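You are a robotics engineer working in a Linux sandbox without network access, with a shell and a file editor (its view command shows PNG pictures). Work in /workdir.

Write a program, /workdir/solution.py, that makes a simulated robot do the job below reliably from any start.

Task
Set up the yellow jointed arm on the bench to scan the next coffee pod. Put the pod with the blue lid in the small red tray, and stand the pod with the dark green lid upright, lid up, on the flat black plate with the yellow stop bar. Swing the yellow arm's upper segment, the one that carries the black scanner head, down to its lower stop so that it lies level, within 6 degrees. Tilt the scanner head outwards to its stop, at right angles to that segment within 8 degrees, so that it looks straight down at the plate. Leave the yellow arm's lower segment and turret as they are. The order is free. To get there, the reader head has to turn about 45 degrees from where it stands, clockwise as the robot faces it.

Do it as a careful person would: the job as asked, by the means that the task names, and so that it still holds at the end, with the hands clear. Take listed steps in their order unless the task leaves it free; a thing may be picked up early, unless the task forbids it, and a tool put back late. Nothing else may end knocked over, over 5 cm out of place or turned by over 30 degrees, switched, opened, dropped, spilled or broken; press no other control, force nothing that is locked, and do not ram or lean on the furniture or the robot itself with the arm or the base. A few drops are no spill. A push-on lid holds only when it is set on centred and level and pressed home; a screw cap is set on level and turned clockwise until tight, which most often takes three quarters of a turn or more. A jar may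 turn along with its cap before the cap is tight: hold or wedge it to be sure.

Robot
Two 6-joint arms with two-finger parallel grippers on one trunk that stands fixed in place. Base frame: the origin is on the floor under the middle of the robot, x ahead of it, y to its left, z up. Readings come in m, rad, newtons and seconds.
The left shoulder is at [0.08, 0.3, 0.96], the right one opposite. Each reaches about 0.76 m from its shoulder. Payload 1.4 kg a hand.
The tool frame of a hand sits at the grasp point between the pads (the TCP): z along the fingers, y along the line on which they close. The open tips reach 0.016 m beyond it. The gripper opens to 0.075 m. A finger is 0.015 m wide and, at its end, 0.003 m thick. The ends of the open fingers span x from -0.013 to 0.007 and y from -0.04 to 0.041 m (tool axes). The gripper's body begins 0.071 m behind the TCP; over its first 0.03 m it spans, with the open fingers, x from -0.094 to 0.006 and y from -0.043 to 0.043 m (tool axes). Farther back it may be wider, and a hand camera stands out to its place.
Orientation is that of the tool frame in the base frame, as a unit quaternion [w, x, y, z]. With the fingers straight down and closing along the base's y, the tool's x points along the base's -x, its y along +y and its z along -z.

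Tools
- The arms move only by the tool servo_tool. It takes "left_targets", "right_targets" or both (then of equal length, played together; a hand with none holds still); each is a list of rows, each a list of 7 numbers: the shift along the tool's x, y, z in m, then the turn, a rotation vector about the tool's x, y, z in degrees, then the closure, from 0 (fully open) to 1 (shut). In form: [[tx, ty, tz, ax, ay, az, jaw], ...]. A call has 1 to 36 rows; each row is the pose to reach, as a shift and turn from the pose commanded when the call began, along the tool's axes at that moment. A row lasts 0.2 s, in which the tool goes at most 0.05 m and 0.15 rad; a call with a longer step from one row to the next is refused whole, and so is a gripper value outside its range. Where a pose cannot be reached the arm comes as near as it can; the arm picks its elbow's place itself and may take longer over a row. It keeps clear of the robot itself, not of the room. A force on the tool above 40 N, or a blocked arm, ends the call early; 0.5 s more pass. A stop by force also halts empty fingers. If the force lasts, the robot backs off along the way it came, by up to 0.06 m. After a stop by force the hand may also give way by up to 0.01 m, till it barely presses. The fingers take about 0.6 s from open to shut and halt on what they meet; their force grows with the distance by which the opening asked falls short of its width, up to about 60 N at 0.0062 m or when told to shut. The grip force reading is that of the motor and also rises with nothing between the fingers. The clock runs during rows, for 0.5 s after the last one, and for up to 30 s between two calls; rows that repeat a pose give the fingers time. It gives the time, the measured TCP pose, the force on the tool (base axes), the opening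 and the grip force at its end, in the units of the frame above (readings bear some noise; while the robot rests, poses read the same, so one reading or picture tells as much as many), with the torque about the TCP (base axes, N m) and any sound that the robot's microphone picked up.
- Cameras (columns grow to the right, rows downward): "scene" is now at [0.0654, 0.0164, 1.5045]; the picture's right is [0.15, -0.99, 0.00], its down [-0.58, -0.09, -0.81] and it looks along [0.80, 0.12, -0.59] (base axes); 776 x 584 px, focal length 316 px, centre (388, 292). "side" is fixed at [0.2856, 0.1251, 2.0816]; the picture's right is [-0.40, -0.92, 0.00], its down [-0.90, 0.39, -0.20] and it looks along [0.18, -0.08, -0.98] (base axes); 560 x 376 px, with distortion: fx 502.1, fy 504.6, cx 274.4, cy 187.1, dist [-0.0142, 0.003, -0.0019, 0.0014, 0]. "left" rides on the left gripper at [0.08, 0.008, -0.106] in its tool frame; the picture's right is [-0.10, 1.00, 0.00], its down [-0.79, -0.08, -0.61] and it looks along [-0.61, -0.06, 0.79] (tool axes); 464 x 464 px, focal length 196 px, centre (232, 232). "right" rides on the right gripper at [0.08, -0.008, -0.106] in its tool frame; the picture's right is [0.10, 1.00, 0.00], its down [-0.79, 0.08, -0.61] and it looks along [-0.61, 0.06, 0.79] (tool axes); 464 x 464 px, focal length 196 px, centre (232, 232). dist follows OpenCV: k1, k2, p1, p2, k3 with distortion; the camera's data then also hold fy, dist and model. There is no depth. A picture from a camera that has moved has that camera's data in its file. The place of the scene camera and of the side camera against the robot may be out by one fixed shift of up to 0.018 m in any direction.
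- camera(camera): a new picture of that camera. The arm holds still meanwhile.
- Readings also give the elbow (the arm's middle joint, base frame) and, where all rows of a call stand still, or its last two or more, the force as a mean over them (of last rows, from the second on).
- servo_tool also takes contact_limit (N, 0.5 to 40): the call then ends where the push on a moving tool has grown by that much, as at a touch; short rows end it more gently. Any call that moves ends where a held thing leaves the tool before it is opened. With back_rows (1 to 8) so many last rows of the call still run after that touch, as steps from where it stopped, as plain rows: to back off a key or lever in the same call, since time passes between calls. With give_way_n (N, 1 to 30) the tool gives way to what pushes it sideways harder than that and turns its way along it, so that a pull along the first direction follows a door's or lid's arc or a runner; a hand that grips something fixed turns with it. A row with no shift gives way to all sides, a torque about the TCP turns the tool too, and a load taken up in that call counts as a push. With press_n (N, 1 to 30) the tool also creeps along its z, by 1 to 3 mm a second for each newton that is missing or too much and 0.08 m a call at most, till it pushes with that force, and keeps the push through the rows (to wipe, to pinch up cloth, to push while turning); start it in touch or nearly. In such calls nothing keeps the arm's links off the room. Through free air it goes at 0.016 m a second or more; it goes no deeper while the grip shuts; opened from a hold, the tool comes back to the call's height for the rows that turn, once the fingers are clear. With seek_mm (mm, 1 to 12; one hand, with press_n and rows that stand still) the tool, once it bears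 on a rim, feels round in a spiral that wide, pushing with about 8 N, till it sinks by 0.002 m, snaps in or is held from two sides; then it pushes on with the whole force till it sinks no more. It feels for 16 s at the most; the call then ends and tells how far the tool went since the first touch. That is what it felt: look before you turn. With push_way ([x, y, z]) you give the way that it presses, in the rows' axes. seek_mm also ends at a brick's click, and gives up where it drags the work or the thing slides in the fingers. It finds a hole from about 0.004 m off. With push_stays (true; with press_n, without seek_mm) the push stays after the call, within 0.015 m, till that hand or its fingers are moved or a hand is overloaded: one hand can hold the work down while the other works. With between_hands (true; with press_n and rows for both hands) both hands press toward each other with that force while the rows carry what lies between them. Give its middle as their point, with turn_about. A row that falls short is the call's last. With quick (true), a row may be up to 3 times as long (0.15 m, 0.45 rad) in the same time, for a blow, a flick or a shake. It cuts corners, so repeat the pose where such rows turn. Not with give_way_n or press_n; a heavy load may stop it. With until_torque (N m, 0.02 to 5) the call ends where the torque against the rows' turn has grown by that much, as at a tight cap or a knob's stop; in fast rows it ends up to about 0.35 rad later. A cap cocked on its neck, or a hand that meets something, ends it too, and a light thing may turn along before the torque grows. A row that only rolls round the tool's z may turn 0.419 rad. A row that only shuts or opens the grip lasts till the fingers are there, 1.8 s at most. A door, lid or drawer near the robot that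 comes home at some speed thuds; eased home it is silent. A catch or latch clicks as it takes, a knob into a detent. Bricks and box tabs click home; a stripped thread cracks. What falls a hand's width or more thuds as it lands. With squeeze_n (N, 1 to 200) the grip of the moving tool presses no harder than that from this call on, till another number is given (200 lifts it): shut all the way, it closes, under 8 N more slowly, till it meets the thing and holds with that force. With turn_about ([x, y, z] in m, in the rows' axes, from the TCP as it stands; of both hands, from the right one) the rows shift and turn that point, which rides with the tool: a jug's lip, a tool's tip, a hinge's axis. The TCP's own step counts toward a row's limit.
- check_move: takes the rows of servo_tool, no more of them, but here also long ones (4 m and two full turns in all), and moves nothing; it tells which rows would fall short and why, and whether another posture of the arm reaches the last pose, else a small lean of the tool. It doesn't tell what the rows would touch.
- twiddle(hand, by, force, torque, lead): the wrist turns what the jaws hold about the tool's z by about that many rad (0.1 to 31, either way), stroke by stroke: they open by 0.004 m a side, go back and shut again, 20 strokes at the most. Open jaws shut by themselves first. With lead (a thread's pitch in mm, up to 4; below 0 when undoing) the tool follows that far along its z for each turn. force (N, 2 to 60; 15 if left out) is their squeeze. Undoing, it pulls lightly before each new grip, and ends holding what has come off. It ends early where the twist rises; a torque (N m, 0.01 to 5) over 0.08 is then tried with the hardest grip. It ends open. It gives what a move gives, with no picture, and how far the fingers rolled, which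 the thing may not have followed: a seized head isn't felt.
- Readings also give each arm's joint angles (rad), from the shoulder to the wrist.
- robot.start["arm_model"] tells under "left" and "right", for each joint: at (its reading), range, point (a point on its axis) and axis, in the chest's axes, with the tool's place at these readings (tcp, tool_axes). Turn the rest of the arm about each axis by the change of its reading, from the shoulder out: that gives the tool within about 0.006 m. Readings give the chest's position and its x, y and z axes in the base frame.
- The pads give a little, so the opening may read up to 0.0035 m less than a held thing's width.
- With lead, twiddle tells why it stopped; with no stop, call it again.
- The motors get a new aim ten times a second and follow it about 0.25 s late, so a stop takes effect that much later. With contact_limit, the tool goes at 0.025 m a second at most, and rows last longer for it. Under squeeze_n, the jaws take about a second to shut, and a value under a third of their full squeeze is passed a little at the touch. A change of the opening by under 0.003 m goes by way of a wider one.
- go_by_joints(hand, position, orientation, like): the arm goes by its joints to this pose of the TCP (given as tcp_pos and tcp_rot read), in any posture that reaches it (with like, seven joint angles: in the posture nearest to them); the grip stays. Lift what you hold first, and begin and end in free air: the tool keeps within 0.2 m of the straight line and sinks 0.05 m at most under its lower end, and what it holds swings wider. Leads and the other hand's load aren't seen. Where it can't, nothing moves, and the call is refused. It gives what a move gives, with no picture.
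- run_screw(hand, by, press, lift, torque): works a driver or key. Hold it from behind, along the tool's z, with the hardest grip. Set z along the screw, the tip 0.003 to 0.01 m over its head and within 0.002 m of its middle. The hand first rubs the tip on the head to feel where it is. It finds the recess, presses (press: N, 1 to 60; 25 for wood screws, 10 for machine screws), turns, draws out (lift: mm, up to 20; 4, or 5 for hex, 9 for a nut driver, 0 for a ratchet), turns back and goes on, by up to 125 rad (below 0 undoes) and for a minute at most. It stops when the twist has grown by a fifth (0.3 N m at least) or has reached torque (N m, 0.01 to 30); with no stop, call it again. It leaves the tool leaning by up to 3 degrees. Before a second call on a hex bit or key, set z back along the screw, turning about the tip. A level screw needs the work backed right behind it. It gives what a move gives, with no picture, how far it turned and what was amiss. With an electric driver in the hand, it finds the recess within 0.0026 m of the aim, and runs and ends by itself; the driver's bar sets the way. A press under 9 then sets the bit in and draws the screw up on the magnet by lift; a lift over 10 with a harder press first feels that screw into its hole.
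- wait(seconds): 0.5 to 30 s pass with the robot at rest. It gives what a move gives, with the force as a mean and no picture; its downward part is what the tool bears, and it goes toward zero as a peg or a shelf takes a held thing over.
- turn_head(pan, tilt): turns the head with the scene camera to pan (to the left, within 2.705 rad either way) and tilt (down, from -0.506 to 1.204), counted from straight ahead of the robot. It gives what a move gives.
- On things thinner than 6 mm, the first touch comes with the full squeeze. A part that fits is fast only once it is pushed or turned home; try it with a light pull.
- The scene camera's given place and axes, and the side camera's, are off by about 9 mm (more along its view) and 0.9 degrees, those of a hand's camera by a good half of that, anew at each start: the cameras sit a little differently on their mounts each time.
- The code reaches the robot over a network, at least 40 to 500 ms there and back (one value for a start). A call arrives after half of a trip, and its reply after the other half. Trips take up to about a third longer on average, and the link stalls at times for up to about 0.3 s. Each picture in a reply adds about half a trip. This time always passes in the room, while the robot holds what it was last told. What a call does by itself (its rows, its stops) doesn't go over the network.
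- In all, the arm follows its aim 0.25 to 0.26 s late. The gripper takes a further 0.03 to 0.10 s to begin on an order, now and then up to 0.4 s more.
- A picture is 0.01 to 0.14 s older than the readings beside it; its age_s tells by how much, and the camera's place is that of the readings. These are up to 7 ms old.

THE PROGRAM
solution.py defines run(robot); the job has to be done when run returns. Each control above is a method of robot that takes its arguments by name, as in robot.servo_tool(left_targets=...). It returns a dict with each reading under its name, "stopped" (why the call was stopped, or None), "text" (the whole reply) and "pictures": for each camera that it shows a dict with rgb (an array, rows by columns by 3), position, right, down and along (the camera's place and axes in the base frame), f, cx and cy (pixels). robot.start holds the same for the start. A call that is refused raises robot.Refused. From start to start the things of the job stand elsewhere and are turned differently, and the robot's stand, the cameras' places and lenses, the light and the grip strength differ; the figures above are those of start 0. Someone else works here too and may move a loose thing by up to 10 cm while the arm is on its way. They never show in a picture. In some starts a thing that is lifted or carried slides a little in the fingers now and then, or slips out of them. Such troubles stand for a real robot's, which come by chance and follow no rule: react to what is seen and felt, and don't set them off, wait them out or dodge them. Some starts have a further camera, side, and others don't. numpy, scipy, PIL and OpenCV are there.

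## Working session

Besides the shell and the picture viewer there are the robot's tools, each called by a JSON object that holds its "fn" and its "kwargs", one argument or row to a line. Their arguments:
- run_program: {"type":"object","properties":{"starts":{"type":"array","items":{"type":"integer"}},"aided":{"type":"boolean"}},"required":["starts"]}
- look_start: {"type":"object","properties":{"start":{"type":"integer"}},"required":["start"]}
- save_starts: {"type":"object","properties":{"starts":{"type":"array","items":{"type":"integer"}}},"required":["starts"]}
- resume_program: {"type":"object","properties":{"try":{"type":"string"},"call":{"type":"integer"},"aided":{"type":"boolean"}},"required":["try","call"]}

Start 0 reads:
t: 0.0
left_tcp_pos: [0.3966, 0.3008, 0.8939]
left_tcp_rot: [-0.003, -0.001, 1.0, -0.003]
left_ft_force: [-0.6, 0.7, -0.2]
left_ft_torque: [0.01, 0.03, -0.03]
left_grip_width: 0.075
left_grasp_force: 0.0
left_joint angles: [-0.005, 0.461, 0.0, 1.602, 1.084, 1.564, -0.005]
left_elbow: [0.197, 0.3011, 1.1959]
right_tcp_pos: [0.3072, -0.3008, 0.8844]
right_tcp_rot: [0.003, -0.004, 1.0, -0.005]
right_ft_force: [-0.1, 0.3, 0.2]
right_ft_torque: [-0.01, -0.02, -0.03]
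right_grip_width: 0.075
right_grasp_force: 0.0
right_joint angles: [0.005, 0.14, 0.0, 2.065, 0.932, 1.581, -0.003]
right_elbow: [0.117, -0.2998, 1.221]
chest position: [-0.0001, -0.0001, 0.96]
chest axes: [[1.0, 0.0, 0.0], [0.0, 1.0, 0.0], [0.0, 0.0, 1.0]]
head pan, tilt: [0.147, 0.625]
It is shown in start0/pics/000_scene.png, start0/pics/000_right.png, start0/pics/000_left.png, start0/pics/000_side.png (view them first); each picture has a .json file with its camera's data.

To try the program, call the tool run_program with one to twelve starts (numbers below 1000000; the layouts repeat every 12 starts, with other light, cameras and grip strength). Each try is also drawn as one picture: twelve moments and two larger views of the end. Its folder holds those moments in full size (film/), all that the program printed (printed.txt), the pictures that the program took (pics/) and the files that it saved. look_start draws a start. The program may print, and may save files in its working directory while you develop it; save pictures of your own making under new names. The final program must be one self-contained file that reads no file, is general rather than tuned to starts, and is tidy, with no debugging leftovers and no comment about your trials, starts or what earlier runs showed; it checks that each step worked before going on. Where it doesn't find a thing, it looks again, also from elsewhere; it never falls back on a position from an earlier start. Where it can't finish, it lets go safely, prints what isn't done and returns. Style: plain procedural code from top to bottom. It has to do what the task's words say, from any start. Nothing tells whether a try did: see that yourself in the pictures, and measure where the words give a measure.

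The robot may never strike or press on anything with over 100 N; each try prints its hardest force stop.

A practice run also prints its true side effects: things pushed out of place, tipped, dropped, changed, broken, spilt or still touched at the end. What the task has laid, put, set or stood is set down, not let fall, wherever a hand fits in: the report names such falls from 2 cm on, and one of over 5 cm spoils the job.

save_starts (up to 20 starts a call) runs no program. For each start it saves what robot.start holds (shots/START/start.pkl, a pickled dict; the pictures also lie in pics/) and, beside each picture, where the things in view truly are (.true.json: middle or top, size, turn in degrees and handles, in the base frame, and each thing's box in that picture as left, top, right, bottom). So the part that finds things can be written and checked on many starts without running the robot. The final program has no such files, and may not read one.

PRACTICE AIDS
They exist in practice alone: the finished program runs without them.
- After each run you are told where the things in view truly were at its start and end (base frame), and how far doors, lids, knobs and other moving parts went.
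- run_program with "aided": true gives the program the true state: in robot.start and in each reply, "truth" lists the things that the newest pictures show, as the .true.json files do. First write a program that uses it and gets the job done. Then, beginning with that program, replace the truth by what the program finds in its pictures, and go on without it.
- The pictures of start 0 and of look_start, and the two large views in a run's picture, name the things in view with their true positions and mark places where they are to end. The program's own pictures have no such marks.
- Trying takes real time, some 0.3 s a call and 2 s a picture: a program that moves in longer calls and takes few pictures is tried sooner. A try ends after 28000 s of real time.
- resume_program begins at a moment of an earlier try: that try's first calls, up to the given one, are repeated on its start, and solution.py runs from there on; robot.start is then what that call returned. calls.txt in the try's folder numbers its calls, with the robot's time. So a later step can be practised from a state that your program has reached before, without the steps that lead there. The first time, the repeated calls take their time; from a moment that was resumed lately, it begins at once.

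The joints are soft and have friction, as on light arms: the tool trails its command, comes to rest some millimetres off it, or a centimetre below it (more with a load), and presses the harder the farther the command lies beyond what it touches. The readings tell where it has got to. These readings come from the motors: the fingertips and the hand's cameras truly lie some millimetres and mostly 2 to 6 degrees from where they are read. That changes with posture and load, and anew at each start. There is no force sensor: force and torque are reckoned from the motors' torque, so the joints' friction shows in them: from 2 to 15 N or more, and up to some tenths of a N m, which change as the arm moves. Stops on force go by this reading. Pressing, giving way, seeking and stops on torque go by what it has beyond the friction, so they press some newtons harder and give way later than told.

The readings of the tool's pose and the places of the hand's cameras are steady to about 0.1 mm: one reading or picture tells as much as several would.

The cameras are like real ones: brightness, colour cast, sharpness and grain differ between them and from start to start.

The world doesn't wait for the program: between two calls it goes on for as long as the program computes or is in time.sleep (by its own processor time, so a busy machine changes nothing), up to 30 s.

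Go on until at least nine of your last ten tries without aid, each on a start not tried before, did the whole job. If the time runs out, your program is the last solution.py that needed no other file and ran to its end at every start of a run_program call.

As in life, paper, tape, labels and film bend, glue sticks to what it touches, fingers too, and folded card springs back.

```bash
cd /workdir; ls -laR . | head -50; cat start0/pics/*.json
```

```text
.:
total 16
drwxr-xr-x  4 agent agent 4096 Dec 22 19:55 .
drwxr-xr-x 22 root  root  4096 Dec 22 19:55 ..
drwxr-xr-x  2 agent agent 4096 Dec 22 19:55 pics
drwxr-xr-x  3 agent agent 4096 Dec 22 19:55 start0

./pics:
total 8
drwxr-xr-x 2 agent agent 4096 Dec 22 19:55 .
drwxr-xr-x 4 agent agent 4096 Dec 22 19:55 ..

./start0:
total 12
drwxr-xr-x 3 agent agent 4096 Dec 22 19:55 .
drwxr-xr-x 4 agent agent 4096 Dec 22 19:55 ..
drwxr-xr-x 2 agent agent 4096 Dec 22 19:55 pics

./start0/pics:
total 1532
drwxr-xr-x 2 agent agent   4096 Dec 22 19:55 .
drwxr-xr-x 3 agent agent   4096 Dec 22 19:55 ..
-rw-r--r-- 1 agent agent    200 Jan  1  1970 000_left.json
-rw-r--r-- 1 agent agent 278828 Jan  1  1970 000_left.png
-rw-r--r-- 1 agent agent    198 Jan  1  1970 000_right.json
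-rw-r--r-- 1 agent agent 248846 Jan  1  1970 000_right.png
-rw-r--r-- 1 agent agent    198 Jan  1  1970 000_scene.json
-rw-r--r-- 1 agent agent 722509 Jan  1  1970 000_scene.png
-rw-r--r-- 1 agent agent    275 Jan  1  1970 000_side.json
-rw-r--r-- 1 agent agent 285075 Jan  1  1970 000_side.png
{"position": [0.3169, 0.3098, 1.0004], "right": [0.0957, 0.9954, -0.0077], "down": [0.7896, -0.0712, 0.6095], "along": [0.6062, -0.0645, -0.7927], "f": 196.5, "cx": 232.0, "cy": 232.0, "age_s": 0.052}{"position": [0.2275, -0.3082, 0.9905], "right": [-0.1069, 0.9942, -0.0114], "down": [0.782, 0.0912, 0.6166], "along": [0.6141, 0.057, -0.7872], "f": 196.5, "cx": 232.0, "cy": 232.0, "age_s": 0.057}{"position": [0.0654, 0.0164, 1.5045], "right": [0.1459, -0.9893, 0.0], "down": [-0.5794, -0.0854, -0.8106], "along": [0.8019, 0.1183, -0.5856], "f": 316.0, "cx": 388.0, "cy": 292.0, "age_s": 0.048}{"position": [0.2856, 0.1251, 2.0816], "right": [-0.3996, -0.9167, 0.0], "down": [-0.8991, 0.3919, -0.1952], "along": [0.179, -0.078, -0.9808], "f": 502.1, "cx": 274.4, "cy": 187.1, "fy": 504.6, "dist": [-0.0142, 0.003, -0.0019, 0.0014, 0], "model": "radial", "age_s": 0.049}
```

View /workdir/start0/pics/000_scene.png

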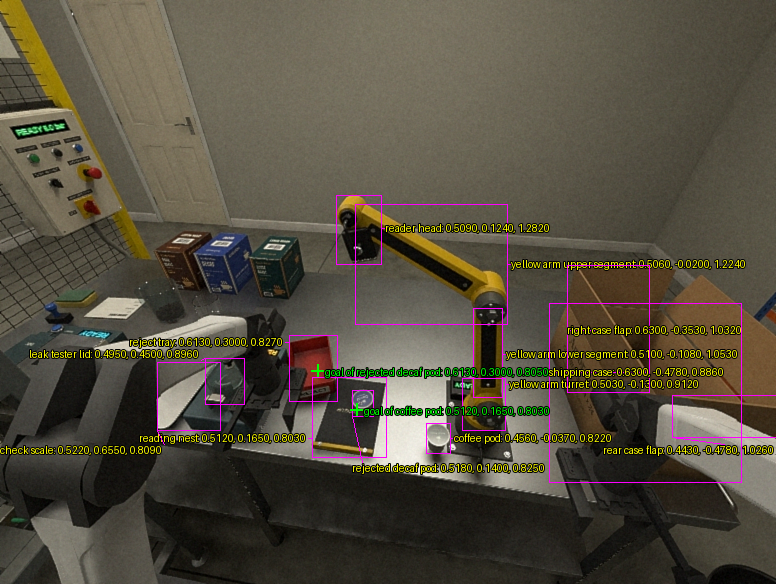

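View /workdir/start0/pics/000_right.png

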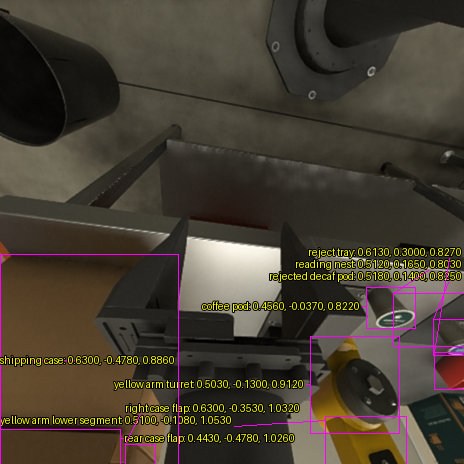

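View /workdir/start0/pics/000_left.png

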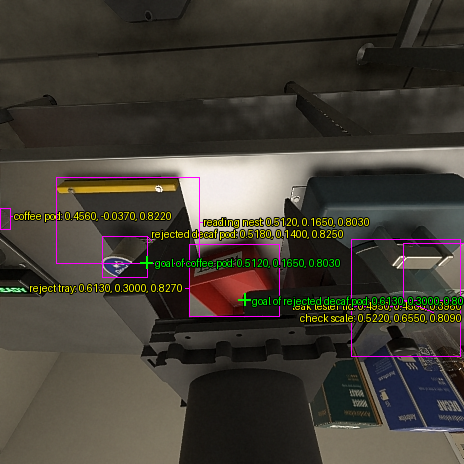

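View /workdir/start0/pics/000_side.png

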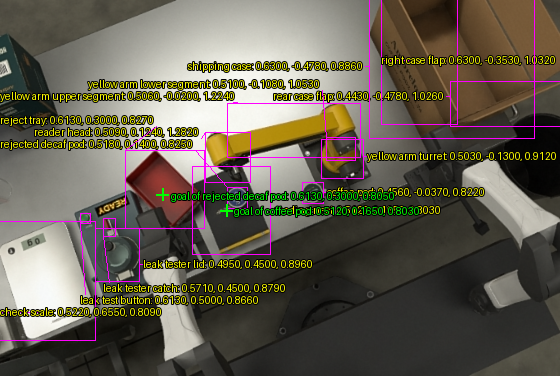

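{"fn": "save_starts", "kwargs": {
  "starts": [0,1,2,3,4,5,6,7,8,9,10,11,12,13,14,15,16,17,18,19]
}}

```text
shots/0: start.pkl, pics/000_scene.true.json, pics/000_right.true.json, pics/000_left.true.json, pics/000_side.true.json
shots/1: start.pkl, pics/000_scene.true.json, pics/000_right.true.json, pics/000_left.true.json, pics/000_side.true.json
shots/2: start.pkl, pics/000_scene.true.json, pics/000_right.true.json, pics/000_left.true.json, pics/000_side.true.json
shots/3: start.pkl, pics/000_scene.true.json, pics/000_right.true.json, pics/000_left.true.json, pics/000_side.true.json
shots/4: start.pkl, pics/000_scene.true.json, pics/000_right.true.json, pics/000_left.true.json, pics/000_side.true.json
shots/5: start.pkl, pics/000_scene.true.json, pics/000_right.true.json, pics/000_left.true.json, pics/000_side.true.json
shots/6: start.pkl, pics/000_scene.true.json, pics/000_right.true.json, pics/000_left.true.json, pics/000_side.true.json
shots/7: start.pkl, pics/000_scene.true.json, pics/000_right.true.json, pics/000_left.true.json, pics/000_side.true.json
shots/8: start.pkl, pics/000_scene.true.json, pics/000_right.true.json, pics/000_left.true.json, pics/000_side.true.json
shots/9: start.pkl, pics/000_scene.true.json, pics/000_right.true.json, pics/000_left.true.json, pics/000_side.true.json
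shots/10: start.pkl, pics/000_scene.true.json, pics/000_right.true.json, pics/000_left.true.json, pics/000_side.true.json
shots/11: start.pkl, pics/000_scene.true.json, pics/000_right.true.json, pics/000_left.true.json, pics/000_side.true.json
shots/12: start.pkl, pics/000_scene.true.json, pics/000_right.true.json, pics/000_left.true.json, pics/000_side.true.json
shots/13: start.pkl, pics/000_scene.true.json, pics/000_right.true.json, pics/000_left.true.json, pics/000_side.true.json
shots/14: start.pkl, pics/000_scene.true.json, pics/000_right.true.json, pics/000_left.true.json, pics/000_side.true.json
shots/15: start.pkl, pics/000_scene.true.json, pics/000_right.true.json, pics/000_left.true.json, pics/000_side.true.json
shots/16: start.pkl, pics/000_scene.true.json, pics/000_right.true.json, pics/000_left.true.json, pics/000_side.true.json
shots/17: start.pkl, pics/000_scene.true.json, pics/000_right.true.json, pics/000_left.true.json, pics/000_side.true.json
shots/18: start.pkl, pics/000_scene.true.json, pics/000_right.true.json, pics/000_left.true.json, pics/000_side.true.json
shots/19: start.pkl, pics/000_scene.true.json, pics/000_right.true.json, pics/000_left.true.json, pics/000_side.true.json
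```

```bash
cd /workdir; ls -R shots/0; cat shots/0/pics/000_scene.true.json; echo; python3 -c "
import pickle
d=pickle.load(open('shots/0/start.pkl','rb'))
for k,v in d.items():
    if k=='pictures':
        for kk,vv in v.items(): print(kk,{a:(b.shape if hasattr(b,'shape') else b) for a,b in vv.items()})
    else: print(k,repr(v))
"; nproc; free -g; python3 -c "import cv2,scipy,numpy;print(cv2.__version__,scipy.__version__,numpy.__version__)"; pip list 2>/dev/null
```

```text
shots/0:
pics
start.pkl

shots/0/pics:
000_left.json
000_left.png
000_left.true.json
000_right.json
000_right.png
000_right.true.json
000_scene.json
000_scene.png
000_scene.true.json
000_side.json
000_side.png
000_side.true.json
{"time_s": 0.0, "things": [{"name": "rejected decaf pod", "centre": [0.518, 0.14, 0.825], "size": [0.05, 0.05, 0.045], "yaw": 120.0, "tilt": 0, "foot_top_z": [0.803, 0.848], "box": [352, 390, 373, 416]}, {"name": "reject tray", "top": [0.613, 0.3, 0.805], "size": [0.098, 0.158], "yaw": -68.0}, {"name": "coffee pod", "centre": [0.456, -0.037, 0.822], "size": [0.05, 0.05, 0.045], "yaw": 96.0, "tilt": 0, "foot_top_z": [0.8, 0.845], "box": [426, 423, 450, 453]}, {"name": "reading nest", "top": [0.512, 0.165, 0.803], "size": [0.128, 0.18], "yaw": 90.0, "box": [312, 377, 386, 457]}, {"name": "yellow arm upper segment", "centre": [0.506, -0.02, 1.224], "handles": [[0.51, 0.062, 1.271]], "moves": "turns", "axis": [1.0, 0.0, 0.0], "pivot": [0.51, -0.085, 1.186], "now": 30.0, "shut_open": [0.0, 60.0], "box": [355, 204, 507, 324]}, {"name": "reader head", "centre": [0.509, 0.124, 1.282], "handles": [[0.51, 0.119, 1.263]], "moves": "turns", "axis": [-1.0, 0.0, 0.0], "pivot": [0.51, 0.132, 1.311], "now": 45.0, "shut_open": [0.0, 45.0], "box": [336, 195, 381, 264]}, {"name": "leak tester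 lid", "centre": [0.495, 0.45, 0.896], "handles": [[0.513, 0.45, 0.937]], "moves": "turns", "axis": [0.0, -1.0, 0.0], "pivot": [0.44, 0.45, 0.89], "now": -0.0, "shut_open": [0.0, 105.0], "box": [205, 358, 244, 404]}, {"name": "leak tester catch", "centre": [0.571, 0.45, 0.879], "handles": [[0.573, 0.45, 0.886]], "moves": "turns", "axis": [0.0, 0.0, 1.0], "pivot": [0.573, 0.45, 0.869], "now": 0.0, "shut_open": [0.0, 90.0]}, {"name": "reject tray", "centre": [0.613, 0.3, 0.827], "size": [0.11, 0.17, 0.05], "yaw": -68.0, "tilt": 1, "foot_top_z": [0.8, 0.853], "box": [289, 335, 337, 401]}, {"name": "yellow arm turret", "centre": [0.503, -0.13, 0.912], "moves": "turns", "axis": [0.0, 0.0, 1.0], "pivot": [0.51, -0.13, 0.865], "now": -0.0, "shut_open": [0.0, -70.0], "box": [462, 378, 505, 430]}, {"name": "rear case flap", "centre": [0.443, -0.478, 1.026], "handles": [[0.431, -0.478, 1.071]], "moves": "turns", "axis": [0.0, -1.0, 0.0], "pivot": [0.458, -0.478, 0.972], "now": 104.0, "shut_open": [0.0, 150.0], "box": [672, 395, 776, 437]}, {"name": "leak test button", "centre": [0.613, 0.5, 0.866], "handles": [[0.613, 0.5, 0.873]], "moves": "slides", "axis": [0.0, 0.0, -1.0], "now": -0.0, "shut_open": [0.0, 0.004]}, {"name": "yellow arm lower segment", "centre": [0.51, -0.108, 1.053], "handles": [[0.51, -0.107, 1.058]], "moves": "turns", "axis": [-1.0, 0.0, 0.0], "pivot": [0.51, -0.13, 0.93], "now": -0.0, "shut_open": [0.0, -20.0], "box": [473, 308, 502, 397]}, {"name": "right case flap", "centre": [0.63, -0.353, 1.032], "handles": [[0.63, -0.347, 1.078]], "moves": "turns", "axis": [-1.0, 0.0, 0.0], "pivot": [0.63, -0.363, 0.977], "now": 98.0, "shut_open": [0.0, 150.0], "box": [567, 265, 649, 392]}, {"name": "shipping case", "centre": [0.63, -0.478, 0.886], "size": [0.23, 0.344, 0.172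], "yaw": 90.0, "tilt": 0, "foot_top_z": [0.8, 0.972], "box": [549, 303, 741, 482]}, {"name": "check scale", "centre": [0.522, 0.655, 0.809], "size": [0.18, 0.25, 0.018], "yaw": 90.0, "tilt": 0, "foot_top_z": [0.8, 0.818], "box": [157, 362, 220, 430]}]}
stopped None
text 't: 0.0\nleft_tcp_pos: [0.3966, 0.3008, 0.8939]\nleft_tcp_rot: [-0.003, -0.001, 1.0, -0.003]\nleft_ft_force: [-0.6, 0.7, -0.2]\nleft_ft_torque: [0.01, 0.03, -0.03]\nleft_grip_width: 0.075\nleft_grasp_force: 0.0\nleft_joint angles: [-0.005, 0.461, 0.0, 1.602, 1.084, 1.564, -0.005]\nleft_elbow: [0.197, 0.3011, 1.1959]\nright_tcp_pos: [0.3072, -0.3008, 0.8844]\nright_tcp_rot: [0.003, -0.004, 1.0, -0.005]\nright_ft_force: [-0.1, 0.3, 0.2]\nright_ft_torque: [-0.01, -0.02, -0.03]\nright_grip_width: 0.075\nright_grasp_force: 0.0\nright_joint angles: [0.005, 0.14, 0.0, 2.065, 0.932, 1.581, -0.003]\nright_elbow: [0.117, -0.2998, 1.221]\nchest position: [-0.0001, -0.0001, 0.96]\nchest axes: [[1.0, 0.0, 0.0], [0.0, 1.0, 0.0], [0.0, 0.0, 1.0]]\nhead pan, tilt: [0.147, 0.625]'
t 0.0
left_tcp_pos [0.3966, 0.3008, 0.8939]
left_tcp_rot [-0.003, -0.001, 1.0, -0.003]
left_ft_force [-0.6, 0.7, -0.2]
left_ft_torque [0.01, 0.03, -0.03]
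left_grip_width 0.075
left_grasp_force 0.0
left_joint angles [-0.005, 0.461, 0.0, 1.602, 1.084, 1.564, -0.005]
left_elbow [0.197, 0.3011, 1.1959]
right_tcp_pos [0.3072, -0.3008, 0.8844]
right_tcp_rot [0.003, -0.004, 1.0, -0.005]
right_ft_force [-0.1, 0.3, 0.2]
right_ft_torque [-0.01, -0.02, -0.03]
right_grip_width 0.075
right_grasp_force 0.0
right_joint angles [0.005, 0.14, 0.0, 2.065, 0.932, 1.581, -0.003]
right_elbow [0.117, -0.2998, 1.221]
chest position [-0.0001, -0.0001, 0.96]
chest axes [[1.0, 0.0, 0.0], [0.0, 1.0, 0.0], [0.0, 0.0, 1.0]]
head pan, tilt [0.147, 0.625]
scene {'position': (3,), 'right': (3,), 'down': (3,), 'along': (3,), 'f': 316.0, 'cx': 388.0, 'cy': 292.0, 'age_s': 0.048, 'rgb': (584, 776, 3)}
right {'position': (3,), 'right': (3,), 'down': (3,), 'along': (3,), 'f': 196.5, 'cx': 232.0, 'cy': 232.0, 'age_s': 0.057, 'rgb': (464, 464, 3)}
left {'position': (3,), 'right': (3,), 'down': (3,), 'along': (3,), 'f': 196.5, 'cx': 232.0, 'cy': 232.0, 'age_s': 0.052, 'rgb': (464, 464, 3)}
side {'position': (3,), 'right': (3,), 'down': (3,), 'along': (3,), 'f': 502.1, 'cx': 274.4, 'cy': 187.1, 'fy': 504.6, 'dist': (5,), 'model': 'radial', 'age_s': 0.049, 'rgb': (376, 560, 3)}
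arm_model {'left': {'at': [-0.00559, 0.46042, 0.0, 1.60169, 1.0842, 1.56329, -0.00454], 'range': [[-2.58309, 3.01942], [-1.53589, 2.05949], [0.0, 0.0], [0.03491, 3.05433], [-1.53589, 1.53589], [0.03491, 3.10669], [-2.05949, 2.05949]], 'point': [[0.06, 0.3, -0.0409], [0.08, 0.3001, 0.0], [0.08, 0.3001, 0.0], [0.1973, 0.3007, 0.2365], [0.4416, 0.3021, 0.1738], [0.4808, 0.3023, 0.0996], [0.4411, 0.3019, 0.0645]], 'axis': [[0.0, 0.0, -1.0], [-0.0056, 1.0, 0.0], [0.0, 0.0, 0.0], [-0.0056, 1.0, 0.0], [-0.0056, 1.0, 0.0], [1.0, 0.0056, -0.0048], [0.0047, 0.0076, 1.0]], 'slides': [False, False, False, False, False, False, False], 'tcp': [0.3965, 0.3008, -0.0663], 'tool_axes': [[-1.0, -0.0009, 0.0047], [-0.001, 1.0, -0.0076], [-0.0047, -0.0076, -1.0]]}, 'right': {'at': [0.00489, 0.1391, 0.0, 2.06455, 0.93201, 1.58162, -0.00419], 'range': [[-2.58309, 3.01942], [-1.53589, 2.05949], [0.0, 0.0], [0.03491, 3.05433], [-1.53589, 1.53589], [0.03491, 3.10669], [-2.05949, 2.05949]], 'point': [[0.06, -0.3, -0.0409], [0.08, -0.2999, 0.0], [0.08, -0.2999, 0.0], [0.1166, -0.2997, 0.2614], [0.3497, -0.2986, 0.1649], [0.3896, -0.2984, 0.0912], [0.3503, -0.299, 0.0556]], 'axis': [[0.0, 0.0, 1.0], [-0.0049, 1.0, 0.0], [0.0, 0.0, 0.0], [-0.0049, 1.0, 0.0], [-0.0049, 1.0, 0.0], [-1.0, -0.0049, -0.0059], [0.006, -0.0107, -0.9999]], 'slides': [False, False, False, False, False, False, False], 'tcp': [0.3071, -0.3008, -0.0756], 'tool_axes': [[-0.9999, -0.009, -0.0059], [-0.009, 0.9999, -0.0108], [0.006, -0.0107, -0.9999]]}}
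2
               total        used        free      shared  buff/cache   available
Mem:               3           0           3           0           0           3
Swap:              0           0           0
4.12.0 1.16.1 2.3.5
```

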